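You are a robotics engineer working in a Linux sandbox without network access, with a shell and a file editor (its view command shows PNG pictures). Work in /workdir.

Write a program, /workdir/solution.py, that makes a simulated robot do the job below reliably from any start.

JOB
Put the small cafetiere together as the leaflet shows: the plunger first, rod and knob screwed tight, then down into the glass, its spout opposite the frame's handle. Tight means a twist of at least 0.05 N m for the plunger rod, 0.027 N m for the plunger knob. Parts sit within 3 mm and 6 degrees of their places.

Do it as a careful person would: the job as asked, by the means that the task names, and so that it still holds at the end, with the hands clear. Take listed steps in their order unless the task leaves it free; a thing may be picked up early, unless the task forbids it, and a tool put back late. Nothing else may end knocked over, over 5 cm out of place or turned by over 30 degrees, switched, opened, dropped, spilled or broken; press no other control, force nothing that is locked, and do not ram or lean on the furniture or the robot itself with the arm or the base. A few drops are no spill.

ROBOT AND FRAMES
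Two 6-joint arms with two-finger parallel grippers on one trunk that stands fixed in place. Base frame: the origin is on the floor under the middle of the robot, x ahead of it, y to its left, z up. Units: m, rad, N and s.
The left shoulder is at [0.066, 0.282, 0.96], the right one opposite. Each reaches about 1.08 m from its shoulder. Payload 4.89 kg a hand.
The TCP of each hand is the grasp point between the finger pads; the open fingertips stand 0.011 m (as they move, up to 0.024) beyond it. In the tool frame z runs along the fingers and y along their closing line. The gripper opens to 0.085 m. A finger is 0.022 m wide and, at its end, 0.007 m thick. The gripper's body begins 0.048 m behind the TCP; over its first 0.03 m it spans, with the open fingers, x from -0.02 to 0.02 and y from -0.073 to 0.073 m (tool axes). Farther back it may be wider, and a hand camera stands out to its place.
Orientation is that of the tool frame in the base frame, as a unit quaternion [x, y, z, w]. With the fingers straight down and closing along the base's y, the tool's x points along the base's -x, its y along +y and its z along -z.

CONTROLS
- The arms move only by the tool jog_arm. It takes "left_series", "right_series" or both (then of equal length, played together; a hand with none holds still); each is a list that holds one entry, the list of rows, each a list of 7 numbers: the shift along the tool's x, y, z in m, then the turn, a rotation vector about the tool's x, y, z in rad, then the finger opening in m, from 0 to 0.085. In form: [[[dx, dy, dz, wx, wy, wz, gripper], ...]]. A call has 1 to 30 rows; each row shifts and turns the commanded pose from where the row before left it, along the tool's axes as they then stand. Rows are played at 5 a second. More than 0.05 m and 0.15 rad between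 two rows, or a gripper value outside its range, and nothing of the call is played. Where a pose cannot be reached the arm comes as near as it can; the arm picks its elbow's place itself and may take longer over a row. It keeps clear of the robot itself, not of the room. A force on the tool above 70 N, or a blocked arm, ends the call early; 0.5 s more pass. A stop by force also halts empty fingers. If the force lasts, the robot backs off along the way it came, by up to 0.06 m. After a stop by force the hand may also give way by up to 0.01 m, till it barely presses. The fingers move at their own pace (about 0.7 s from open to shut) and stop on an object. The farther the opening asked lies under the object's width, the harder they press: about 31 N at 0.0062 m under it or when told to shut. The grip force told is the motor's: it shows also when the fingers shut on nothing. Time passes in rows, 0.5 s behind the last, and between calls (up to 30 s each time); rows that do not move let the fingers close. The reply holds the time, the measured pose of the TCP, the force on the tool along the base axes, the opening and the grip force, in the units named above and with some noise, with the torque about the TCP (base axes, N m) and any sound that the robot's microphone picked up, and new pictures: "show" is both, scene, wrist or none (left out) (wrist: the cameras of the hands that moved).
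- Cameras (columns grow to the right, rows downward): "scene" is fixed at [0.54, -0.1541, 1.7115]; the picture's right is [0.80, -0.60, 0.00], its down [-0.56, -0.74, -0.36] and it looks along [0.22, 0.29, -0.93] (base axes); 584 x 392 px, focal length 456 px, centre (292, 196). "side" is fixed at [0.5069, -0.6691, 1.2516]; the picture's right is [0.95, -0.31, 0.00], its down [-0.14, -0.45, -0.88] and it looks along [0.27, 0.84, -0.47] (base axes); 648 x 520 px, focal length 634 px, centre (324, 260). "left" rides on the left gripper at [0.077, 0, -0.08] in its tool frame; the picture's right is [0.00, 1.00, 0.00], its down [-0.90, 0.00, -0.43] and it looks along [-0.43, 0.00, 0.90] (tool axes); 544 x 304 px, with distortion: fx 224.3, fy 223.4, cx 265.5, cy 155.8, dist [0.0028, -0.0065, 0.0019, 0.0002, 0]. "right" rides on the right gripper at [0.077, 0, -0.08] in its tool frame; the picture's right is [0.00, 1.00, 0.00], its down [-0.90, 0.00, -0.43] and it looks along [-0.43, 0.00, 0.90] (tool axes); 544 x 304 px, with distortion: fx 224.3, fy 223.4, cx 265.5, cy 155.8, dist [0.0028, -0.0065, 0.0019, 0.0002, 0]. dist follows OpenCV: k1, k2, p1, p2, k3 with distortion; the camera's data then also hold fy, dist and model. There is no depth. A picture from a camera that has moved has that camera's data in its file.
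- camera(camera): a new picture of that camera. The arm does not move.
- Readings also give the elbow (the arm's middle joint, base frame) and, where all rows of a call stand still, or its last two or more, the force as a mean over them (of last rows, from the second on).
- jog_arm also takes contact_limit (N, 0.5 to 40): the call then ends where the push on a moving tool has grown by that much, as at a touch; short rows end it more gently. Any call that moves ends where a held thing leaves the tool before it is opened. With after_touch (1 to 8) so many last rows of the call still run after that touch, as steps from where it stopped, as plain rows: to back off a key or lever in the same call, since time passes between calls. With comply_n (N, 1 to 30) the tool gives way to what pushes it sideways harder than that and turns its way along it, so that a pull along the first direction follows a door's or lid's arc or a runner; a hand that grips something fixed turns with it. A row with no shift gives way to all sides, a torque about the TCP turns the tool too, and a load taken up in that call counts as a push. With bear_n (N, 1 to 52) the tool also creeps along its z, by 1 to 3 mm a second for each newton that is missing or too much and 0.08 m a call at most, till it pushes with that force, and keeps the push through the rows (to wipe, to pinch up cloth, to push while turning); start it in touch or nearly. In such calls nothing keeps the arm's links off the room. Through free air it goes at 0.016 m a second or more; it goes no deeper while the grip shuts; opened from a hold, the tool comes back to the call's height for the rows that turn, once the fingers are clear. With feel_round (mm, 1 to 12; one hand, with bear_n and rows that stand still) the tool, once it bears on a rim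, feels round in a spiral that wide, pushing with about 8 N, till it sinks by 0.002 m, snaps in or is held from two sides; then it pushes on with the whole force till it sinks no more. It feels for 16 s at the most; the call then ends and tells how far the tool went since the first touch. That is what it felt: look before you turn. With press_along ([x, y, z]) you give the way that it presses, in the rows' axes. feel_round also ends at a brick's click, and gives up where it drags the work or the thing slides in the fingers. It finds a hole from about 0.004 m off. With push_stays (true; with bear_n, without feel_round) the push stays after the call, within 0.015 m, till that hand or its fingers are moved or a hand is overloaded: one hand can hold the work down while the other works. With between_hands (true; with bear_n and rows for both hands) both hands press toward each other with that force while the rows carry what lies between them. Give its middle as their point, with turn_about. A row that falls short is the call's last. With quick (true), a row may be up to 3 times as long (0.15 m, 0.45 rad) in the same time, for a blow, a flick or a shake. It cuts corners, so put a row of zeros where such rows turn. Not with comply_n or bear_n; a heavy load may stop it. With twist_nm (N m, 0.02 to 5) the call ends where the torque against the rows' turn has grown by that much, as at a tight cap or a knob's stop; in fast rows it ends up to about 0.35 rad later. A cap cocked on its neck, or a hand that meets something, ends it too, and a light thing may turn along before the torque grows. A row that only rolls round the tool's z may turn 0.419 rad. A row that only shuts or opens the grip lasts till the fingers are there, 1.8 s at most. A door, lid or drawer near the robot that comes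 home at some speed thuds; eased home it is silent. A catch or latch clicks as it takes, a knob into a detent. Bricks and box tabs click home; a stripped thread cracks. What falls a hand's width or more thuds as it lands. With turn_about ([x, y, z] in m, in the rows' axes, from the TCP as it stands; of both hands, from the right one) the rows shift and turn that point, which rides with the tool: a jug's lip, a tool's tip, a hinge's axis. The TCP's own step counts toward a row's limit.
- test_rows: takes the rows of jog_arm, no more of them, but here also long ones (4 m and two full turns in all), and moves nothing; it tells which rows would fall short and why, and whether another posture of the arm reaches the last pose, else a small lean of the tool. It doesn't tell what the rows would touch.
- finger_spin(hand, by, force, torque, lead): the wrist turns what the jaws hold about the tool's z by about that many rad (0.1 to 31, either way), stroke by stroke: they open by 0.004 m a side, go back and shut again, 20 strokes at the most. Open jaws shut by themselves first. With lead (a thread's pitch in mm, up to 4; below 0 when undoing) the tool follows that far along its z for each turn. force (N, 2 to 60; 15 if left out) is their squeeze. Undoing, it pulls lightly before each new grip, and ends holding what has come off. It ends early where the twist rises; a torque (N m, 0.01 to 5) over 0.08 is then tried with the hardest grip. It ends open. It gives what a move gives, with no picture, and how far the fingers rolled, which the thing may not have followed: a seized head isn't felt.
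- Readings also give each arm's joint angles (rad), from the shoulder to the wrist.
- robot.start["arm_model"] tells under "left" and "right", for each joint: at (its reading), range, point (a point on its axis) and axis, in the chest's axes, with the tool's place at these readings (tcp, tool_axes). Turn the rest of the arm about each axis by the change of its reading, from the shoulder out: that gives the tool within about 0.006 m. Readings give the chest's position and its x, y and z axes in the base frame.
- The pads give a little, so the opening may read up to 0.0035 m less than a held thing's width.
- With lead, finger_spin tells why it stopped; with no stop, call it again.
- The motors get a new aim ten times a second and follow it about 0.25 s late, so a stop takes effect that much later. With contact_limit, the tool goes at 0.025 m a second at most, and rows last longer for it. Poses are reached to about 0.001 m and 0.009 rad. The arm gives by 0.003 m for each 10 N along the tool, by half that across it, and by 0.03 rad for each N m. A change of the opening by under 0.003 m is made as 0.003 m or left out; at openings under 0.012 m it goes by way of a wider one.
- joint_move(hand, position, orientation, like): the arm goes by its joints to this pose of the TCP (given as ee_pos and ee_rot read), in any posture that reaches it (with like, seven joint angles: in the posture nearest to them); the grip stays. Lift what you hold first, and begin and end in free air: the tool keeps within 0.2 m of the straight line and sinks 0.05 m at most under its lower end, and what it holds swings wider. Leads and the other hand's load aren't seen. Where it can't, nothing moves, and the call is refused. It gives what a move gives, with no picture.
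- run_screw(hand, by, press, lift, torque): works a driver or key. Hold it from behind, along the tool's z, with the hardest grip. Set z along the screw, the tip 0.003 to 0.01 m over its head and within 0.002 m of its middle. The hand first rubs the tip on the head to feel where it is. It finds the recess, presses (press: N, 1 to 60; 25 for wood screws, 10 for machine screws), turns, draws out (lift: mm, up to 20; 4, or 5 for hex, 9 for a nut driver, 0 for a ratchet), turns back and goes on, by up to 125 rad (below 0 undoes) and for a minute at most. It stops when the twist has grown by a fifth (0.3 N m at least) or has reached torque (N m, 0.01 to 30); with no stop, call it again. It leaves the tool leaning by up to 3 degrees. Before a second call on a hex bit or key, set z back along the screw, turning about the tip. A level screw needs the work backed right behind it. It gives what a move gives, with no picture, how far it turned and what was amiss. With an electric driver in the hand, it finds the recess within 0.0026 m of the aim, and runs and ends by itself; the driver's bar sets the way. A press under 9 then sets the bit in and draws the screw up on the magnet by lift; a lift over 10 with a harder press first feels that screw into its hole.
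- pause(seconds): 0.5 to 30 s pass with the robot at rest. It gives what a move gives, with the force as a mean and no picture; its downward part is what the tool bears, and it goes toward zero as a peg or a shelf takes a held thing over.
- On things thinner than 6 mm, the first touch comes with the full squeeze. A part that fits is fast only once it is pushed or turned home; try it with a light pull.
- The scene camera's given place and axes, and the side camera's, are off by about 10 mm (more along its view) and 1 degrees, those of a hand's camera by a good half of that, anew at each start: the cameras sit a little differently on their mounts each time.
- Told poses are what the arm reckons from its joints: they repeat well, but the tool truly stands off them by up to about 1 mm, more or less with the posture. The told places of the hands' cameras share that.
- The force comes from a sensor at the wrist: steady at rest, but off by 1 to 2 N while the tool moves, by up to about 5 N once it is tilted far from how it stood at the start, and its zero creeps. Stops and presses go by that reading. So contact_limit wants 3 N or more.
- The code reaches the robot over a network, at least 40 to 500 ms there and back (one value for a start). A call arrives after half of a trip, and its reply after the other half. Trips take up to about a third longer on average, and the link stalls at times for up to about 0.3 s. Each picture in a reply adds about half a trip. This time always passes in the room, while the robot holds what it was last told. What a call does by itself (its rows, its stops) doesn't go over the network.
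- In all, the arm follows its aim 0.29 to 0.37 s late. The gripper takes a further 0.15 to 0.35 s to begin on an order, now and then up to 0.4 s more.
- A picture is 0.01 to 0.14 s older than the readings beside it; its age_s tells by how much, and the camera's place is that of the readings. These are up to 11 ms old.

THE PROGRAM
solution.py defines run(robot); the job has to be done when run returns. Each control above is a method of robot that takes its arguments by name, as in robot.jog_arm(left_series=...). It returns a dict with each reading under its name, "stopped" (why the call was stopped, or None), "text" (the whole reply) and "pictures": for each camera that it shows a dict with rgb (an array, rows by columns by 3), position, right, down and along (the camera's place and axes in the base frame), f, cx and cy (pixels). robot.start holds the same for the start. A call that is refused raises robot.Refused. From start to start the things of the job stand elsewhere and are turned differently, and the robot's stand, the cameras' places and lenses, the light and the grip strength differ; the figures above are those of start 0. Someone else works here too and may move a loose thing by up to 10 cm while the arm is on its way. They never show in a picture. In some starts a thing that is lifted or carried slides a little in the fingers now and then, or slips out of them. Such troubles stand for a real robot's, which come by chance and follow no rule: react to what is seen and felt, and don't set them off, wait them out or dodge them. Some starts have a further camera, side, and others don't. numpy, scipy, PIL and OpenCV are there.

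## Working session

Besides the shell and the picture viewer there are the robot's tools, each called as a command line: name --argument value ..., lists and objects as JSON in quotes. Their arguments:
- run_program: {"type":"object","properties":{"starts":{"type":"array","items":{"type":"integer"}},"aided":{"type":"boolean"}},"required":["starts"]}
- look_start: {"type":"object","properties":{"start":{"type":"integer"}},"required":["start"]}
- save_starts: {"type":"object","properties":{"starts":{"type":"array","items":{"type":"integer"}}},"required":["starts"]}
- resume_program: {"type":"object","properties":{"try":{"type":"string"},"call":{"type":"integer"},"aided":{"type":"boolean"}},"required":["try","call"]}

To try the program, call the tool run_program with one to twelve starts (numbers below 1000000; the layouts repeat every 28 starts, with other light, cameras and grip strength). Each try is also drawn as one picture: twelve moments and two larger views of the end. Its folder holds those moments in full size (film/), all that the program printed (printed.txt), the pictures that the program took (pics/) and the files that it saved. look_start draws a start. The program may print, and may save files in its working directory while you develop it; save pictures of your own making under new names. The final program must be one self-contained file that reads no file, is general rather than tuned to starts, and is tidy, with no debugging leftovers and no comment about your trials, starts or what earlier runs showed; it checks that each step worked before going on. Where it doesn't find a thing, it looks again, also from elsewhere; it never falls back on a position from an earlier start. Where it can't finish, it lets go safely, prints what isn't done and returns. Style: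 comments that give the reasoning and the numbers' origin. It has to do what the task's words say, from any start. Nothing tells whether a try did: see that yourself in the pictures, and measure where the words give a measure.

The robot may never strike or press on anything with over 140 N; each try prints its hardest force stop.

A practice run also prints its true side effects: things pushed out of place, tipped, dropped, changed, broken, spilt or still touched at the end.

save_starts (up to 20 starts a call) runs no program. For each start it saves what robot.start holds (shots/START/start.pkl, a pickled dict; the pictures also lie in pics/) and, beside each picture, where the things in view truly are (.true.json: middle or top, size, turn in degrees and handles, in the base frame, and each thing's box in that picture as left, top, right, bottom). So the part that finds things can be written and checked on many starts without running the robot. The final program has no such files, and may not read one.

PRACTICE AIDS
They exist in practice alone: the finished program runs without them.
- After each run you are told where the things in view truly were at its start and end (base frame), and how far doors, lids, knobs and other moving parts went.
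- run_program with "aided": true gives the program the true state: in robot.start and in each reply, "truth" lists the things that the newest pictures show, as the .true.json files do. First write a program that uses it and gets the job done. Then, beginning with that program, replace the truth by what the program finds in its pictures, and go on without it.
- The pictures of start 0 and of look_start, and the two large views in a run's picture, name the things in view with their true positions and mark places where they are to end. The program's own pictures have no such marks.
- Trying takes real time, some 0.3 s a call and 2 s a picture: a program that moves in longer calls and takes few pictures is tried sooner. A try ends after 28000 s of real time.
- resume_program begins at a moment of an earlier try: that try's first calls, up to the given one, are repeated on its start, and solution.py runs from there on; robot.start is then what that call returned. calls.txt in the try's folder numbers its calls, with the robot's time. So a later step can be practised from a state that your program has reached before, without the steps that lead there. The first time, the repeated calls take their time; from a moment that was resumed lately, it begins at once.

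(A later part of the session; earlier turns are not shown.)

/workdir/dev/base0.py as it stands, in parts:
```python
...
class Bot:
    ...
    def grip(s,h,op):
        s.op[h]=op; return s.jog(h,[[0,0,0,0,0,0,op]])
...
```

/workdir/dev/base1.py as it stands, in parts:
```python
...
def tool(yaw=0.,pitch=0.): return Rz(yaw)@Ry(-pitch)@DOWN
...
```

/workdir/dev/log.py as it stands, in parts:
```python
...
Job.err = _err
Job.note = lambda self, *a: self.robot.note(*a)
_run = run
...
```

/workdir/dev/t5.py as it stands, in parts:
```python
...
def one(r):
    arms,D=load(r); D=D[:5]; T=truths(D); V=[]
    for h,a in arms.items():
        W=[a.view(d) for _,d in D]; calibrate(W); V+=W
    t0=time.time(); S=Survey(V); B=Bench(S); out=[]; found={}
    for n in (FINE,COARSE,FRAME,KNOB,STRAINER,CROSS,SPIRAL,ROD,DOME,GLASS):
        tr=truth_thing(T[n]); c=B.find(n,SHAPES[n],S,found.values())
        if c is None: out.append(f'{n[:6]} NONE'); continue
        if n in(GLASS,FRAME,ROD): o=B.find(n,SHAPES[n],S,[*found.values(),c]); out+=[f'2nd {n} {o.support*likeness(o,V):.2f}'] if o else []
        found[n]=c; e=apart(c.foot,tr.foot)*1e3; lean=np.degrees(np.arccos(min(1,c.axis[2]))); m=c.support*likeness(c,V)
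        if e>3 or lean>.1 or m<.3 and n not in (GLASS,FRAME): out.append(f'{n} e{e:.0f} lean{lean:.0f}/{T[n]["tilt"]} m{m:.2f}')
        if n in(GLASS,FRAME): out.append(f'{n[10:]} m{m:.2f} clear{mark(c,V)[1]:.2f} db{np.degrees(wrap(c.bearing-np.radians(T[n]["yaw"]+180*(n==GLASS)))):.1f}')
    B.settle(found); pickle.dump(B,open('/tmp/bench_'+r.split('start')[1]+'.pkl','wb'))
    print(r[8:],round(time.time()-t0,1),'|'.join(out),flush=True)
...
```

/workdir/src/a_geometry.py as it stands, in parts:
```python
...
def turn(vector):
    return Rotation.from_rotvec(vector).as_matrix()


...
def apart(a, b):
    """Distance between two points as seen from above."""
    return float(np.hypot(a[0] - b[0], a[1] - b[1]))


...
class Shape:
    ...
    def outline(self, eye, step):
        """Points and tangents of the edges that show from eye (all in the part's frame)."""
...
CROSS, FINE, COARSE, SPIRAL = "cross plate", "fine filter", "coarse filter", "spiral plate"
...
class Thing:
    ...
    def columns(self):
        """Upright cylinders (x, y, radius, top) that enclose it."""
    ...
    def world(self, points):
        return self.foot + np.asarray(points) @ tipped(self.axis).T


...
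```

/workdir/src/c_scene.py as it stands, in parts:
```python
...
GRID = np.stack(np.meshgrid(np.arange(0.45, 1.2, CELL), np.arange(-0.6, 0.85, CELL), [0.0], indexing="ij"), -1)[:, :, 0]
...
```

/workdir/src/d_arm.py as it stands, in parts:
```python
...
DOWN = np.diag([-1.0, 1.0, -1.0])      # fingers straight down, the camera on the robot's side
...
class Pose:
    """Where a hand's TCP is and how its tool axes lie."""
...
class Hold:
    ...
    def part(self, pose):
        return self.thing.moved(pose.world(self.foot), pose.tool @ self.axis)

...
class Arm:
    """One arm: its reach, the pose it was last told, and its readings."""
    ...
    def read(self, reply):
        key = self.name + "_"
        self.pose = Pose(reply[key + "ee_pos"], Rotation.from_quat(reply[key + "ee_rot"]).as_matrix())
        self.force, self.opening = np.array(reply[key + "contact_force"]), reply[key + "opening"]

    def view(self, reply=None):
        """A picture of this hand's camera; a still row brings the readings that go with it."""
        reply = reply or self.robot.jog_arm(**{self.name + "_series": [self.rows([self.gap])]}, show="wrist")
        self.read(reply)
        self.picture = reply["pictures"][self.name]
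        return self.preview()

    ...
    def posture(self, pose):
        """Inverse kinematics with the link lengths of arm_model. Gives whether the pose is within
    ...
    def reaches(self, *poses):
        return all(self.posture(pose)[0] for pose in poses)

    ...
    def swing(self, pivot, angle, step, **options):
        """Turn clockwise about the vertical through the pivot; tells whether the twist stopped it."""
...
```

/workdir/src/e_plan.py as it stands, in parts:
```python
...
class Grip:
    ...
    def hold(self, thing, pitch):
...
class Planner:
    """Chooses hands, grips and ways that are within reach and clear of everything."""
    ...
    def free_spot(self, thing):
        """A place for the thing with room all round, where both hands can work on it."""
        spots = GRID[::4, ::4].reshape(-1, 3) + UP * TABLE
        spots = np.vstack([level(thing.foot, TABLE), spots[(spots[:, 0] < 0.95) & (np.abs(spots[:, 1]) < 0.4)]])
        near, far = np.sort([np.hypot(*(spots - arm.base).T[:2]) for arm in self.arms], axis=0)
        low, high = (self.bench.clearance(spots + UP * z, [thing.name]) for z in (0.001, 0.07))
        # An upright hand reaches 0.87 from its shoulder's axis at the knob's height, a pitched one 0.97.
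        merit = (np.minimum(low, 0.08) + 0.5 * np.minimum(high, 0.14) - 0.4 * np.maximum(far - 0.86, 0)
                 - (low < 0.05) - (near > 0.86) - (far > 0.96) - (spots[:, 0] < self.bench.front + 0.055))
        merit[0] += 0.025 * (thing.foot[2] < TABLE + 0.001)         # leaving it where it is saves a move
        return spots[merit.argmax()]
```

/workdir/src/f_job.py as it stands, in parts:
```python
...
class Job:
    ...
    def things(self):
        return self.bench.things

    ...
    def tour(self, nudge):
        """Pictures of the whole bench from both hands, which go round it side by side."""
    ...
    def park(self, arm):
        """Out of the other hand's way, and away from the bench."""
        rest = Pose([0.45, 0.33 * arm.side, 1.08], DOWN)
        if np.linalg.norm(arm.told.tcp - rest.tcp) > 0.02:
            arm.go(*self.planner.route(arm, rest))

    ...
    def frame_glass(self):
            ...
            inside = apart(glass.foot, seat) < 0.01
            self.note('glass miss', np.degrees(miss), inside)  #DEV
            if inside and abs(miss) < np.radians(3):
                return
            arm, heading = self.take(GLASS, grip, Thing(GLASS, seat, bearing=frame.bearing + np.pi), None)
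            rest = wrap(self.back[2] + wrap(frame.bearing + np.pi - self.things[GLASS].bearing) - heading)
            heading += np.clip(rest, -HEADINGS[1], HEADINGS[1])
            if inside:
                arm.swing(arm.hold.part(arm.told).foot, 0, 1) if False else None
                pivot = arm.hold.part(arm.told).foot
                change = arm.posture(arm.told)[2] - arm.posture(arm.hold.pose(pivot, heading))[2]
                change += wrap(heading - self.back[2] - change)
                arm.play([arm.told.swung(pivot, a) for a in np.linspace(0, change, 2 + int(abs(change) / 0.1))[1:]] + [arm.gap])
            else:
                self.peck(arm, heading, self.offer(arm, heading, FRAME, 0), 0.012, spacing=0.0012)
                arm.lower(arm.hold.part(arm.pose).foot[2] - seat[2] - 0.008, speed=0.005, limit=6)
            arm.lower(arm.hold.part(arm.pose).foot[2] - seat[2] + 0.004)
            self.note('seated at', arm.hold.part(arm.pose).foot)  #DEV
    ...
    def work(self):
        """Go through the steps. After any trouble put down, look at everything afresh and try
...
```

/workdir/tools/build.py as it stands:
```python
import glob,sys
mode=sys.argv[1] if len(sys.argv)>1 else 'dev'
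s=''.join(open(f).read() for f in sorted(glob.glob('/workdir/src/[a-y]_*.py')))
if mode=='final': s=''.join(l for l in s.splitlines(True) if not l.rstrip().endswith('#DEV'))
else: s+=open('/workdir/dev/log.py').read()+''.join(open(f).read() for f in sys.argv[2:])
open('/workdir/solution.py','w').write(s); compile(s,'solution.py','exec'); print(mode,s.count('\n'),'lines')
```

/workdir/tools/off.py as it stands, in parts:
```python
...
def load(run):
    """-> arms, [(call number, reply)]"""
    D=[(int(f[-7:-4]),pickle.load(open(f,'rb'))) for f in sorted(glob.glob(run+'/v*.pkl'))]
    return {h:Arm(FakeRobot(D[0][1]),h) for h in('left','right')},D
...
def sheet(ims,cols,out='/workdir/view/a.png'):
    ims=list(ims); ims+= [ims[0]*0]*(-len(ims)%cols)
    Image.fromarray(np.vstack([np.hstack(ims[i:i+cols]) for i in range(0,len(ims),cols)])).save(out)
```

```bash
cd /workdir
cat > dev/mock.py <<'E'
exec(open('/workdir/tools/off.py').read())
import traceback
class Refused(Exception): pass
class Mock:
    Refused=Refused
    def __init__(s,d):
        s.start=d; s.r=dict(d); s.t=0; s.n=0; s.width={}; s.strokes=0; s.truth={}; s.bad=0; s.pics=0
        s.P={h:Pose(d[h+'_ee_pos'],Rotation.from_quat(d[h+'_ee_rot']).as_matrix()) for h in('left','right')}
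    def jog_arm(s,show=None,contact_limit=None,twist_nm=None,turn_about=None,**k):
        stop=None; s.n+=1; s.pics+=bool(show)
        for key,(rows,) in k.items():
            h=key[:-7]; P=s.P[h]; assert 0<len(rows)<=30,len(rows)
            if twist_nm:
                s.strokes+=1
                if turn_about is not None or s.strokes%7==0: rows=rows[:len(rows)//2]; stop='twist'
            for w in rows:
                w=np.array(w); assert np.linalg.norm(w[:3])<=.05 and (np.linalg.norm(w[3:6])<=.15 or not w[:5].any() and abs(w[5])<=.419) and 0<=w[6]<=.085,w
                a=np.array(turn_about if turn_about is not None else (0,0,0.)); R=P.tool@turn(w[3:6]); P=Pose(P.world(a+w[:3])-R@a,R)
                if not s.arms[h].reaches(P): s.bad+=1; s.where=(h,P.tcp,s.step,s.arms[h].posture(P)[2])
                s.r[h+'_opening']=max(w[6],s.width.get(h,0))
                if w[6]>s.width.get(h,0)+.009 and s.shut: s.width[h]=0
                s.shut=w[6]<s.width.get(h,0)
            s.P[h]=P; s.r[h+'_ee_pos']=P.tcp; s.r[h+'_ee_rot']=Rotation.from_matrix(P.tool).as_quat(); s.r[h+'_contact_force']=[0,0,0]
        s.t+=.2*len(rows)+.8; return dict(s.r,stopped=stop)
def one(s):
    import io
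    d=pickle.load(open(f'shots/{s}/start.pkl','rb')); rb=Mock(d); rb.shut=False; out=[]; rb.step=''
    class J(Job):
        def note(j,*a):
            if a[0]=='STEP': rb.step=a[1]
            if a[0]=='take': out.append(f'{a[1].split()[0][:3]}{a[1].split()[1][:2]}:{a[2][0]}{a[4]:g}')
            if a[0]=='spot': out.append(f'spot{a[1][:2]}{"" if apart(a[1],j.things[CROSS].foot)>.02 else "="}')
            if a[0]=='TROUBLE': out.append(f'!!{rb.step}: {a[1]}'); raise KeyError
            if a[0]=='low': out.append(a[1])
        def err(j,t): return 0
        def survey(j):
            j.tour(0); j.bench=pickle.load(open(f'/tmp/bench_{s}.pkl','rb')); j.planner=Planner(j.arms,j.bench)
        def look(j,arm,name,spread):
            v=arm.view(); sh=v.outline(j.things[name])[3]
            if sh<.45: j.note('low',f'<{name[-5:]} {sh:.1f} {spread}>')
            return j.things[name]
        def grasp(j,arm,hold,heading,grip):
            rb.width[arm.name]=grip.width; rb.shut=False; return Job.grasp(j,arm,hold,heading,grip)
    job=J(rb); rb.arms={a.name:a for a in job.arms}; t0=time.time()
    Arm.press=lambda *a:None
    try: job.work()
    except KeyError: pass
    except Exception: out.append(traceback.format_exc()[-700:])
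    print(s,f't{rb.t:.0f} n{rb.n} p{rb.pics} cpu{time.time()-t0:.0f}',*( [f'UNREACH{rb.bad}',rb.where] if rb.bad else []),*out,flush=True)
if __name__=='__main__':
    from multiprocessing import Pool
    Pool(2).map(one,[int(a) for a in sys.argv[1:]] or sorted(int(f[11:-4]) for f in glob.glob('/tmp/bench_*.pkl')),1)
E
sed -i 's/B.settle(found);/B.things=found; B.mark_strange();/; /2nd/d' dev/t5.py; sed -i 's/^        if c is None: out.append(f.{n\[:6\]} NONE.); continue/&\n        found[n]=c; e=apart(c.foot,tr.foot)*1e3; lean=np.degrees(np.arccos(min(1,c.axis[2]))); m=c.support*likeness(c,V)/' dev/t5.py; python - <<'E'
s=open('/workdir/dev/t5.py').read().split('\n'); o=[]
for l in s:
    if not(o and l==o[-1]): o.append(l)
open('/workdir/dev/t5.py','w').write('\n'.join(o))
E
export OMP_NUM_THREADS=1; python dev/t5.py 2>&1 | grep -c glass; python dev/mock.py 0 1 2>&1 | tail -30
```

```text
12
0 t523 n266 p71 cpu7 spot[0.65 0.19] cropl:l-0 finfi:r-0 coafi:r-0 spipl:l-0 pluro:r-0 lidst:r0.55 domli:r0.55 plukn:l-0.3 cropl:l-0.3 cafgl:r0.95
1 t537 n277 p75 cpu8 spot[0.75 0.07] cropl:r0.7 finfi:r-0 coafi:r-0 spipl:l-0 pluro:r-0 lidst:r0.55 domli:r0.55 plukn:l-0 cropl:l-0.3 cafgl:l0.95 cafgl:r0.95
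```

```bash
cd /workdir && export OMP_NUM_THREADS=1; python dev/mock.py 2>&1 | tail -30 | sed 's/-0 / /g'; python - <<'E'
exec(open('/workdir/tools/off.py').read())
ims=[]
for s in (0,1,5,6,9,13,17,18,20,21,24,27):
    B=pickle.load(open(f'/tmp/bench_{s}.pkl','rb')); im=np.full(GRID.shape,60,np.uint8); im[B.bare]=(120,140,120); im[B.strange<0]=(200,60,60); im[B.rack<0]=(200,170,90); im[GRID[...,1]>B.wall]=(0,0,0)
    for x,y,r,t in B.columns(): im[np.hypot(GRID[...,0]-x,GRID[...,1]-y)<r]=(80,80,255) if t>.8 else (255,255,255)
    ims.append(cv2.resize(im[::-1,::-1][:260],None,fx=.6,fy=.6))
sheet(ims,3)
E
```

```text
0 t523 n266 p71 cpu7 spot[0.65 0.19] cropl:l finfi:r coafi:r spipl:l pluro:r lidst:r0.55 domli:r0.55 plukn:l-0.3 cropl:l-0.3 cafgl:r0.95
1 t537 n277 p75 cpu8 spot[0.75 0.07] cropl:r0.7 finfi:r coafi:r spipl:l pluro:r lidst:r0.55 domli:r0.55 plukn:l cropl:l-0.3 cafgl:l0.95 cafgl:r0.95
5 t518 n265 p71 cpu7 spot[0.7  0.13] cropl:l-0.3 finfi:r coafi:r spipl:l pluro:r lidst:r0.55 domli:r0.55 plukn:l cropl:l-0.3 cafgl:l0.95
6 t488 n250 p67 cpu6 spot[0.67 0.16]= finfi:r coafi:l spipl:l pluro:r lidst:l0.55 domli:l0.55 plukn:l cropl:l cafgl:l0.95
9 t508 n263 p71 cpu7 spot[0.7  0.01] cropl:l finfi:r coafi:r spipl:r pluro:r lidst:r0.55 domli:r0.55 plukn:l cropl:l cafgl:l0.95
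13 t554 n278 p75 cpu8 spot[ 0.75 -0.21] cropl:l-0.55 finfi:r coafi:r spipl:r-0.2 pluro:r0.35 lidst:l0.55 domli:l0.55 plukn:l0.3 cropl:r0.55 cafgl:l0.95 cafgl:l0.95
17 t526 n266 p71 cpu6 spot[0.65 0.2 ] cropl:r-0.3 finfi:r coafi:r spipl:l pluro:r lidst:l0.55 domli:l0.55 plukn:l cropl:l cafgl:r0.95
18 t511 n263 p71 cpu7 spot[ 0.65 -0.28] cropl:r finfi:r coafi:r spipl:r pluro:r lidst:l0.55 domli:l0.55 plukn:l-0.55 cropl:l0.55 cafgl:r0.95
20 t508 n263 p71 cpu6 spot[0.76 0.05]= finfi:r coafi:r spipl:r pluro:r lidst:l0.55 domli:r0.55 plukn:l cropl:l cafgl:l0.95 cafgl:r0.95
21 t510 n252 p67 cpu6 spot[0.69 0.2 ]= finfi:r-0.2 coafi:r-0.2 spipl:l pluro:r0.18 lidst:r0.55 domli:r0.55 plukn:l cropl:l-0.3 cafgl:l0.95
24 t518 n264 p71 cpu7 spot[0.75 0.15] cropl:l finfi:r-0.2 coafi:r-0.2 spipl:r-0.2 pluro:r0.18 lidst:l0.55 domli:r0.55 plukn:l cropl:l0.78 cafgl:l0.95
27 t508 n264 p71 cpu6 spot[0.65 0.05] cropl:l finfi:r coafi:r spipl:r pluro:r lidst:l0.55 domli:r0.55 plukn:l cropl:l cafgl:r0.95
```

View /workdir/view/a.png

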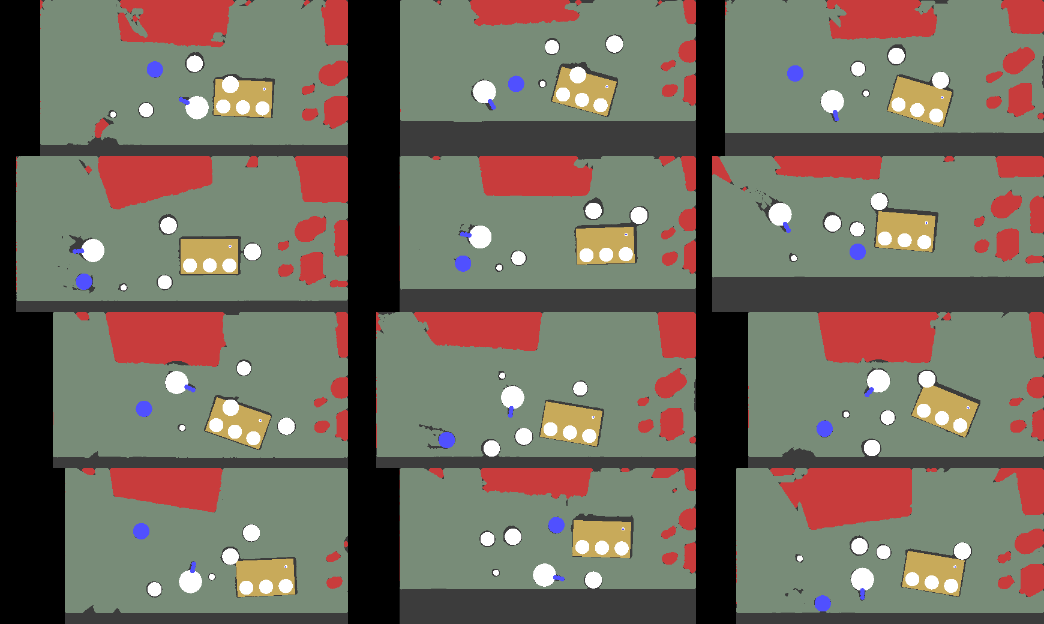

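```bash
cd /workdir && python - <<'E'
p='src/f_job.py'; s=open(p).read()
s=s.replace("                arm.swing(arm.hold.part(arm.told).foot, 0, 1) if False else None\n","")
s=s.replace("rest = Pose([0.45, 0.33 * arm.side, 1.08], DOWN)","rest = Pose([0.43, 0.33 if arm.side > 0 else -0.46, 1.08], DOWN)       # a wall stands on the left")
open(p,'w').write(s)
p='src/e_plan.py'; s=open(p).read()
s=s.replace('''        merit = (np.minimum(low, 0.08) + 0.5 * np.minimum(high, 0.14) - 0.4 * np.maximum(far - 0.86, 0)
                 - (low < 0.05) - (near > 0.86) - (far > 0.96) - (spots[:, 0] < self.bench.front + 0.055))''','''        inside = spots[:, 0] - self.bench.front
        merit = (np.minimum(low, 0.07) + 0.5 * np.minimum(high, 0.13) + 0.5 * np.minimum(inside, 0.1)
                 - 0.5 * np.maximum(far - 0.86, 0) - (low < 0.05) - (near > 0.86) - (far > 0.96) - (inside < 0.055))''')
open(p,'w').write(s)
p='dev/log.py'; s=open(p).read()
s=s.replace("Job.note = lambda self, *a: self.robot.note(*a)","""def _note(self, *a):
    self.robot.note(*a)
    if a[0] == 'TROUBLE':
        self.troubles = getattr(self, 'troubles', 0) + 1
        if self.troubles > 4: raise KeyError('too many troubles')
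Job.note = _note""")
open(p,'w').write(s)
E
export OMP_NUM_THREADS=1; python dev/mock.py 2>&1 | tail -30 | sed 's/-0 / /g' | cut -c1-60,150-260; python tools/build.py
```

```text
0 t530 n266 p71 cpu7 spot[0.68 0.19] cropl:l finfi:r coafi:r
1 t540 n277 p75 cpu8 spot[0.77 0.07] cropl:r0.7 finfi:r coaf95
5 t522 n265 p71 cpu7 spot[0.73 0.12] cropl:l-0.3 finfi:r coa
6 t492 n250 p67 cpu6 spot[0.67 0.16]= finfi:r coafi:l spipl:
9 t502 n261 p71 cpu7 spot[0.74 0.01] cropl:l finfi:r coafi:r
13 t551 n279 p75 cpu7 spot[0.75 0.07] cropl:l-0.55 finfi:r c5
17 t536 n268 p71 cpu7 spot[0.69 0.17] cropl:r-0.3 finfi:r co
18 t498 n261 p71 cpu7 spot[0.77 0.09] cropl:r finfi:r coafi:
20 t510 n263 p71 cpu7 spot[0.76 0.05]= finfi:r coafi:r spipl
21 t512 n252 p67 cpu7 spot[0.69 0.2 ]= finfi:r-0.2 coafi:r-0
27 t523 n266 p71 cpu7 spot[0.79 0.05] cropl:l finfi:l coafi:
24 t512 n263 p71 cpu8 spot[0.79 0.15] cropl:l finfi:r0.2 coa
dev 1443 lines
```

run_program --starts '[0,6,20,24]' --aided true

```text
start 0: the program ran to its end; ended at 499 s after 237 calls; force stops 0; side effects: none; picture: runs/017_start0/film.png
truly, at the start (base frame, m): cafetiere frame middle [0.76, 0.047, 0.785], turned 63.0 degrees; cafetiere glass middle [0.909, 0.203, 0.805], turned 132.0 degrees; cross plate middle [0.74, 0.239, 0.753], turned 58.0 degrees; fine filter middle [0.751, -0.164, 0.769], turned 87.0 degrees; coarse filter middle [0.747, -0.246, 0.769], turned 87.0 degrees; spiral plate middle [0.755, -0.082, 0.771], turned 87.0 degrees; lid strainer middle [0.934, 0.037, 0.752], turned -27.0 degrees; domed lid middle [0.846, -0.111, 0.769], turned -2.0 degrees; plunger rod middle [0.827, -0.252, 0.818], turned 87.0 degrees; plunger knob middle [0.722, 0.378, 0.751], turned -76.0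 degrees; drying rack middle [0.789, -0.166, 0.758], turned -93.0 degrees; ring burr middle [0.72, -0.44, 0.752], turned 90.0 degrees
truly, at the end (base frame, m): cafetiere frame middle [0.76, 0.047, 0.785], turned 63.0 degrees; cafetiere glass middle [0.909, 0.203, 0.805], turned 132.0 degrees; cross plate middle [0.681, 0.188, 0.753], turned 51.0 degrees; fine filter middle [0.681, 0.188, 0.747], turned 80.0 degrees; coarse filter middle [0.681, 0.188, 0.75], turned 80.0 degrees; spiral plate middle [0.681, 0.188, 0.755], turned 74.0 degrees; lid strainer middle [0.934, 0.037, 0.752], turned -27.0 degrees; domed lid middle [0.846, -0.111, 0.77], turned -2.0 degrees; plunger rod middle [0.681, 0.188, 0.833], turned -47.0 degrees; plunger knob middle [0.722, 0.378, 0.751], turned -76.0 degrees; leaflet middle [1.115, 0.124, 0.873], turned -93.0 degrees; drying rack middle [0.789, -0.166, 0.758], turned -93.0 degrees
Could not tighten the rod: the plunger rod turns without getting tight.
Could not put the lid strainer on: the lid strainer is not where it was.
Could not put the lid strainer on: the lid strainer is not where it was.
Could not put the lid strainer on: the lid strainer is not where it was.
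Could not put the lid strainer on: the lid strainer is not where it was.
CRASH KeyError: 'too many troubles'

start 6: the program ran to its end; ended at 630 s after 297 calls; force stops 0; side effects: none; picture: runs/017_start6/film.png
truly, at the start (base frame, m): cafetiere frame middle [0.805, 0.485, 0.785], turned 92.0 degrees; cafetiere glass middle [0.676, 0.499, 0.805], turned 178.0 degrees; cross plate middle [0.673, 0.162, 0.753], turned -106.0 degrees; fine filter middle [0.742, -0.025, 0.769], turned 90.0 degrees; coarse filter middle [0.742, -0.107, 0.769], turned 90.0 degrees; spiral plate middle [0.742, 0.057, 0.771], turned 90.0 degrees; lid strainer middle [0.91, 0.146, 0.752], turned -77.0 degrees; domed lid middle [0.798, -0.203, 0.752], turned -155.0 degrees; plunger rod middle [0.822, -0.11, 0.818], turned 90.0 degrees; plunger knob middle [0.651, 0.333, 0.751], turned 161.0 degrees; drying rack middle [0.78, -0.025, 0.758], turned -90.0 degrees; ring burr middle [0.72, -0.34, 0.752], turned 90.0 degrees; crank knob middle [0.82, -0.33, 0.757], turned 90.0 degrees
truly, at the end (base frame, m): cafetiere frame middle [0.804, 0.482, 0.785], turned 90.0 degrees; cafetiere glass middle [0.805, 0.459, 0.813], turned 89.0 degrees; cross plate middle [0.805, 0.46, 0.765], turned 156.0 degrees; fine filter middle [0.804, 0.46, 0.759], turned -7.0 degrees; coarse filter middle [0.804, 0.46, 0.762], turned -6.0 degrees; spiral plate middle [0.804, 0.46, 0.767], turned -8.0 degrees; lid strainer middle [0.804, 0.46, 0.878], turned -156.0 degrees; domed lid middle [0.804, 0.46, 0.892], turned 107.0 degrees; plunger rod middle [0.805, 0.46, 0.844], turned 3.0 degrees; plunger knob middle [0.805, 0.46, 0.921], turned 44.0 degrees; crank middle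 [0.665, -0.579, 0.752], turned -90.0 degrees; grounds drawer middle [0.721, -0.44, 0.76], turned -90.0 degrees
  return fnb._ureduce(a, func=_nanmedian, keepdims=keepdims,
The cafetiere is together.

start 20: the program ran to its end; ended at 602 s after 251 calls; force stops 0; side effects: none; picture: runs/017_start20/film.png
truly, at the start (base frame, m): cafetiere frame middle [0.894, 0.102, 0.785], turned 141.0 degrees; cafetiere glass middle [0.713, 0.312, 0.805], turned 24.0 degrees; cross plate middle [0.759, 0.049, 0.753], turned 51.0 degrees; fine filter middle [0.757, -0.176, 0.769], turned 68.0 degrees; coarse filter middle [0.726, -0.252, 0.769], turned 68.0 degrees; spiral plate middle [0.787, -0.1, 0.771], turned 68.0 degrees; lid strainer middle [0.632, 0.116, 0.752], turned 158.0 degrees; domed lid middle [0.922, -0.115, 0.763], turned -52.0 degrees; plunger rod middle [0.799, -0.285, 0.818], turned 68.0 degrees; plunger knob middle [0.772, 0.222, 0.751], turned -46.0 degrees; drying rack middle [0.792, -0.19, 0.758], turned -112.0 degrees; ring burr middle [0.72, -0.49, 0.752], turned 90.0 degrees; crank knob middle [0.82, -0.48, 0.757], turned 90.0 degrees
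truly, at the end (base frame, m): cafetiere frame middle [0.894, 0.102, 0.785], turned 141.0 degrees; cafetiere glass middle [0.713, 0.312, 0.805], turned 24.0 degrees; cross plate middle [0.76, 0.049, 0.753], turned 36.0 degrees; fine filter middle [0.759, 0.049, 0.747], turned 36.0 degrees; coarse filter middle [0.759, 0.049, 0.75], turned 51.0 degrees; spiral plate middle [0.76, 0.049, 0.755], turned 51.0 degrees; lid strainer middle [0.834, 0.032, 0.752], turned -3.0 degrees; domed lid middle [0.76, 0.049, 0.775], turned -57.0 degrees; plunger rod middle [0.76, 0.049, 0.832], turned 78.0 degrees; plunger knob middle [0.772, 0.222, 0.751], turned -46.0 degrees; drying rack middle [0.792, -0.19, 0.758], turned -112.0 degrees; leaflet middle [1.091, 0.086, 0.873], turned -90.0 degrees
Could not tighten the rod: the plunger rod turns without getting tight.
Could not tighten the rod: the right hand did not get where it was sent (None).
Could not tighten the rod: the plunger rod turns without getting tight.
Could not put the domed lid on: the cross plate is not where it was.
Could not set the knob on: cannot find the cross plate.
CRASH KeyError: 'too many troubles'

start 24: the program ran to its end; ended at 548 s after 231 calls; force stops 0; side effects: none; picture: runs/017_start24/film.png
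truly, at the start (base frame, m): cafetiere frame middle [0.748, 0.008, 0.785], turned -101.0 degrees; cafetiere glass middle [0.959, -0.019, 0.805], turned -174.0 degrees; cross plate middle [0.902, 0.267, 0.753], turned -33.0 degrees; fine filter middle [0.867, -0.21, 0.769], turned 88.0 degrees; coarse filter middle [0.864, -0.292, 0.769], turned 88.0 degrees; spiral plate middle [0.869, -0.128, 0.771], turned 88.0 degrees; lid strainer middle [0.913, 0.161, 0.752], turned 47.0 degrees; domed lid middle [0.732, -0.174, 0.752], turned -112.0 degrees; plunger rod middle [0.944, -0.297, 0.818], turned 88.0 degrees; plunger knob middle [0.762, 0.231, 0.751], turned -154.0 degrees; ring burr middle [0.82, -0.49, 0.752], turned 90.0 degrees
truly, at the end (base frame, m): cafetiere frame middle [0.748, 0.008, 0.785], turned -101.0 degrees; cafetiere glass middle [0.959, -0.019, 0.805], turned -174.0 degrees; cross plate middle [0.79, 0.149, 0.753], turned -36.0 degrees; fine filter middle [0.79, 0.149, 0.747], turned 55.0 degrees; coarse filter middle [0.79, 0.149, 0.75], turned 115.0 degrees; spiral plate middle [0.79, 0.149, 0.755], turned 102.0 degrees; lid strainer middle [0.913, 0.161, 0.752], turned 47.0 degrees; domed lid middle [0.732, -0.174, 0.752], turned -112.0 degrees; plunger rod middle [0.79, 0.149, 0.834], turned 57.0 degrees; plunger knob middle [0.762, 0.231, 0.751], turned -154.0 degrees
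Could not tighten the rod: the plunger rod turns without getting tight.
Could not tighten the rod: the plunger rod turns without getting tight.
Could not tighten the rod: the plunger rod turns without getting tight.
Could not tighten the rod: the plunger rod turns without getting tight.
Not done: tighten the rod; put the lid strainer on; put the domed lid on; set the knob on; screw the knob tight; lower the plunger into the glass; set the glass into the frame, spout opposite the handle.
```

```bash
cd /workdir; ls; ls runs | tail -20; wc -l src/*.py; cat src/a_geometry.py
```

```text
__pycache__
dev
pics
runs
shots
solution.py
src
start0
tools
view
010_start7
011_start7
012_start7
013_start7
015_start0
016_start1
016_start13
016_start17
016_start18
016_start20
016_start21
016_start24
016_start27
016_start5
016_start6
016_start9
017_start0
017_start20
017_start24
017_start6
  229 src/a_geometry.py
  175 src/b_vision.py
  222 src/c_scene.py
  214 src/d_arm.py
  150 src/e_plan.py
  410 src/f_job.py
 1400 total
"""Put the small cafetiere together as its leaflet shows.

The leaflet's order: cross plate, fine filter, coarse filter, spiral plate, rod
(screwed tight), lid strainer, domed lid, knob (screwed tight); the plunger down
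into the glass; the glass into the frame, its spout opposite the handle.

Only the two hand cameras are used. Every part is a solid of revolution, so one
routine finds them all: it draws the part's outline into the pictures and slides
it onto the edges there. Lengths are in m, angles in rad, forces in N.
"""
import functools
import itertools

import cv2
import numpy as np
from scipy import ndimage
from scipy.spatial.transform import Rotation

UP = np.array([0.0, 0.0, 1.0])
TABLE = 0.740                  # height of the bench top
BOARD = TABLE + 0.018          # the drying rack's board
PEGS = TABLE + 0.028           # underside of a disc on one of the rack's pegs


class Trouble(Exception):
    """A step did not work; the text says what was seen or felt."""


def turn(vector):
    return Rotation.from_rotvec(vector).as_matrix()


def rotvec(matrix):
    return Rotation.from_matrix(matrix).as_rotvec()


def wrap(angle):
    return (angle + np.pi) % (2 * np.pi) - np.pi


def unit(vector):
    return vector / np.linalg.norm(vector, axis=-1, keepdims=True)


def tipped(axis):
    """The shortest rotation that takes the vertical to this axis."""
    side = np.cross(UP, axis)
    return turn(side / max(np.linalg.norm(side), 1e-9) * np.arccos(np.clip(axis[2], -1, 1)))


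def level(point, z):
    return np.array([point[0], point[1], z])


def apart(a, b):
    """Distance between two points as seen from above."""
    return float(np.hypot(a[0] - b[0], a[1] - b[1]))


# ---------------------------------------------------------------- the parts

class Shape:
    """A solid of revolution, given in mm as measured in close-up pictures.

    profile: (radius, height) from the foot to the top. rings: further circles
    that show from above. hollow: one sees through it, so nothing is hidden.
    """

    def __init__(self, profile, rings=(), hollow=False):
        self.profile = np.array([(0, profile[0][1]), *profile, (0, profile[-1][1])]) / 1000
        self.rings = np.array(rings).reshape(-1, 2) / 1000
        self.hollow = hollow
        self.radius, self.height = self.profile.max(axis=0)

    def outline(self, eye, step):
        """Points and tangents of the edges that show from eye (all in the part's frame)."""
        far, bearing = np.hypot(eye[0], eye[1]), np.arctan2(eye[1], eye[0])
        points, tangents = [], []

        def circle(r, z):
            a = np.linspace(0, 2 * np.pi, max(12, int(2 * np.pi * r / step)), endpoint=False)
            c, s = np.cos(a + bearing), np.sin(a + bearing)
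            return np.cos(a), np.c_[r * c, r * s, z + 0 * a], np.c_[-s, c, 0 * a]

        for before, (r, z), after in zip(self.profile, self.profile[1:], self.profile[2:]):
            low, high = unit((r, z) - before), unit(after - (r, z))
            if low[0] * high[1] - low[1] * high[0] < 0:
                continue                                  # a hollow corner shows no clear edge
            cos, p, t = circle(r, z)
            faces = [d[1] * (far * cos - r) - d[0] * (eye[2] - z) > 0 for d in (low, high)]
            sharp = low @ high < 0.6
            keep = (faces[0] ^ faces[1]) | (sharp & (faces[0] | self.hollow))
            points.append(p[keep]), tangents.append(t[keep])
        for r, z in self.rings:
            _, p, t = circle(r, z)
            points.append(p), tangents.append(t)
        # Where the line of sight grazes a cylinder or cone, its side shows as a straight edge.
        for (r0, z0), (r1, z1) in zip(self.profile, self.profile[1:]):
            count = int(np.hypot(r1 - r0, z1 - z0) / step)
            cos = (r0 + (r1 - r0) * (eye[2] - z0) / (z1 - z0)) / max(far, 1e-6) if z1 > z0 else 2
            if count and abs(cos) < 1:
                for a in bearing + np.arccos(cos) * np.array([1, -1]):
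                    ends = np.array([[r * np.cos(a), r * np.sin(a), z] for r, z in ((r0, z0), (r1, z1))])
                    along = ends[1] - ends[0]
                    points.append(ends[0] + (np.arange(count)[:, None] + 0.5) / count * along)
                    tangents.append(np.tile(unit(along), (count, 1)))
        points, tangents = np.vstack(points), np.vstack(tangents)
        if self.hollow:
            return points, tangents
        rays = points[:, None] + unit(eye - points)[:, None] * np.geomspace(0.001, 0.06, 14)[:, None]
        wall = np.interp(rays[..., 2], self.profile[:, 1], self.profile[:, 0], left=0, right=0)
        seen = (np.hypot(rays[..., 0], rays[..., 1]) > wall - 0.0004).all(axis=1)
        return points[seen], tangents[seen]

    def carrying(self, part, z):
        """The shape of this one with a part slid onto it, the part's foot at height z."""
        own = self.profile[1:-1]
        cuts = [(np.interp(h, own[:, 1], own[:, 0]), h) for h in (z - 1e-5, z + part.height + 1e-5)]
        above = [cuts[1], *own[own[:, 1] > cuts[1][1]]] if cuts[1][1] < self.height else []
        profile = [*own[own[:, 1] < cuts[0][1]], cuts[0], *(part.profile[1:-1] + (0, z)), *above]
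        return Shape(np.array(profile) * 1000, (part.rings + (0, z)) * 1000)

    def skin(self):
        """Points on the surface, for clearance checks and for masking it in a picture."""
        length = np.r_[0, np.cumsum(np.linalg.norm(np.diff(self.profile, axis=0), axis=1))]
        at = np.union1d(length, np.arange(0, length[-1], 0.01))
        r, z = (np.interp(at, length, column)[:, None] for column in self.profile.T)
        a = np.linspace(0, 2 * np.pi, 20, endpoint=False)
        return np.stack([r * np.cos(a), r * np.sin(a), z + 0 * a], -1).reshape(-1, 3)


CROSS, FINE, COARSE, SPIRAL = "cross plate", "fine filter", "coarse filter", "spiral plate"
ROD, STRAINER, DOME, KNOB = "plunger rod", "lid strainer", "domed lid", "plunger knob"
GLASS, FRAME = "cafetiere glass", "cafetiere frame"
LEANERS = (CROSS, STRAINER, DOME)       # flat and loose, so they may lie against the rack's edge
SHAPES = {
    CROSS: Shape([(29.5, 0), (29.5, 6), (2.5, 6), (2.5, 27)], rings=[(26, 6)]),
    FINE: Shape([(29.5, 0), (29.5, 3)]),
    COARSE: Shape([(29.5, 0), (29.5, 3)]),
    SPIRAL: Shape([(29.5, 0), (29.5, 6)], rings=[(26, 6)]),
    ROD: Shape([(6.5, 0), (6.5, 17), (3, 17), (3, 137), (2.2, 137), (2.2, 149)]),
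    STRAINER: Shape([(29.3, 0), (29.3, 14), (34.5, 14), (34.5, 16.5), (9.7, 16.5), (9.7, 25)], rings=[(3.5, 25)]),
    DOME: Shape([(35.5, 0), (35.5, 1.5), (12, 14), (12, 23)], rings=[(3.5, 23)]),
    KNOB: Shape([(8, 0), (12.5, 6), (12.5, 15), (9, 21), (4, 23)]),
    GLASS: Shape([(34, 0), (34, 130)], hollow=True),
    FRAME: Shape([(38, 78), (38, 90)], rings=[(35, 90)], hollow=True),
}


# Height of each part's foot in the finished plunger, which stands on its cross plate.
SEATS = {FINE: 0.006, COARSE: 0.009, SPIRAL: 0.012, ROD: 0.018, STRAINER: 0.0335, DOME: 0.0485, KNOB: 0.1575}
# The glass with the plunger in it: the lid lies on its rim, the knob stands just over the lid.
FILLED = SHAPES[GLASS].carrying(SHAPES[DOME], 0.1325).carrying(SHAPES[KNOB], 0.1625)
GLASS_FLOOR = 0.005            # what the plunger stands on in the glass
FRAME_FLOOR = 0.010            # what the glass stands on in the frame


class Thing:
    """A part and where it is: the middle of its underside, its axis, and for
    the glass and the frame the bearing of spout or handle."""

    def __init__(self, name, foot, axis=UP, bearing=None, shape=None):
        self.name, self.shape = name, shape or SHAPES[name]
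        self.foot, self.axis, self.bearing = np.array(foot, float), np.array(axis, float), bearing
        self.support = 0.0     # share of its outline that was found in the pictures

    def moved(self, foot, axis=None):
        return Thing(self.name, foot, self.axis if axis is None else axis, self.bearing, self.shape)

    @property
    def top(self):
        return self.foot[2] + self.shape.height

    def columns(self):
        """Upright cylinders (x, y, radius, top) that enclose it."""
        profile = self.shape.profile
        steps = [(r, z) for r, z in profile[1:-1] if not ((profile[:, 0] >= r) & (profile[:, 1] > z)).any()]
        lean = np.hypot(*self.axis[:2])
        columns = [(*(self.foot + z * self.axis)[:2], r, self.foot[2] + z + r * lean) for r, z in steps]
        if self.name == FRAME:         # its feet reach out 0.048, its handle 0.084
            way = np.array([np.cos(self.bearing), np.sin(self.bearing)])
            columns += [(*self.foot[:2], 0.048, TABLE + 0.015)]
            columns += [(*(self.foot[:2] + r * way), 0.010, self.top) for r in (0.046, 0.06, 0.075)]
        return columns

    def world(self, points):
        return self.foot + np.asarray(points) @ tipped(self.axis).T


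# ---------------------------------------------------------------- the gripper

def fingertip(opening):
    """How far the fingertips stand beyond the TCP: 0.011 when open, up to 0.024 as the
    fingers swing shut on their links, which are 0.0575 long."""
    return float(np.sqrt(0.0575 ** 2 - (opening / 2 - 0.00565) ** 2) - 0.0331)


def pad_edges(opening):
    """Points and tangents (tool frame) of the edges of both finger pads that the hand's camera sees."""
    near, far, thick, long, over, gap = PAD
    y0, y1, z1 = opening / 2 + gap, opening / 2 + thick, fingertip(opening) + over
    z0 = z1 - long
    lines = [((near, y0, z1), (near, y1, z1), 5), ((near, y0, z1), (far, y0, z1), 8), ((far, y0, z1), (far, y0, z0), 14),
             ((near, y1, z1), (near, y1, z0), 8), ((near, y0 + 0.002, z0), (near, y1, z0), 4)]
    points = np.vstack([np.linspace(a, b, n + 4)[2:-2] for a, b, n in lines])
    tangents = np.vstack([np.tile(unit(np.subtract(b, a)), (n, 1)) for a, b, n in lines])
    return tuple(np.vstack([a, a * (1, -1, 1)]) for a in (points, tangents))
PAD = np.array([0.00905, -0.01045, 0.00817, 0.0351, 0.0, 0.0])


def gripper_blocks(opening):
    """The hand as tapering blocks, each by its 8 corners in the tool frame; the fingers come first.
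    The sizes are the robot's data, completed from pictures of the hand."""
    gap, tip = opening / 2, fingertip(opening)
    knuckle = np.interp(opening, [0, 0.06, 0.085], [0.063, 0.072, 0.078])

    def block(*ends):
        return np.array([[[(x, y, z) for y in ys] for x in xs] for z, xs, ys in ends])

    pad, wide = (-0.011, 0.011), (-0.02, 0.02)
    finger = [block((tip, pad, (gap, gap + 0.007)), (tip - 0.006, pad, (gap, gap + 0.007))),
              block((tip - 0.006, pad, (gap, gap + 0.014)), (tip - 0.038, pad, (gap, gap + 0.015))),
              block((tip - 0.038, (-0.018, 0.018), (gap, gap + 0.026)), (-0.055, wide, (0.012, knuckle)))]
    boxes = [(-0.048, -0.055, wide, (-0.04, 0.04)), (-0.055, -0.095, wide, (-knuckle, knuckle)),
             (-0.095, -0.19, (-0.038, 0.038), (-0.038, 0.038)),
             (-0.085, -0.125, (0.04, 0.10), (-0.015, 0.015)),           # camera and its bracket
             (-0.085, -0.125, (-0.058, -0.032), (-0.018, 0.018))]       # box on the other side
    return (finger + [b * (1, -1, 1) for b in finger]
            + [block((z0, xs, ys), (z1, xs, ys)) for z0, z1, xs, ys in boxes])
```

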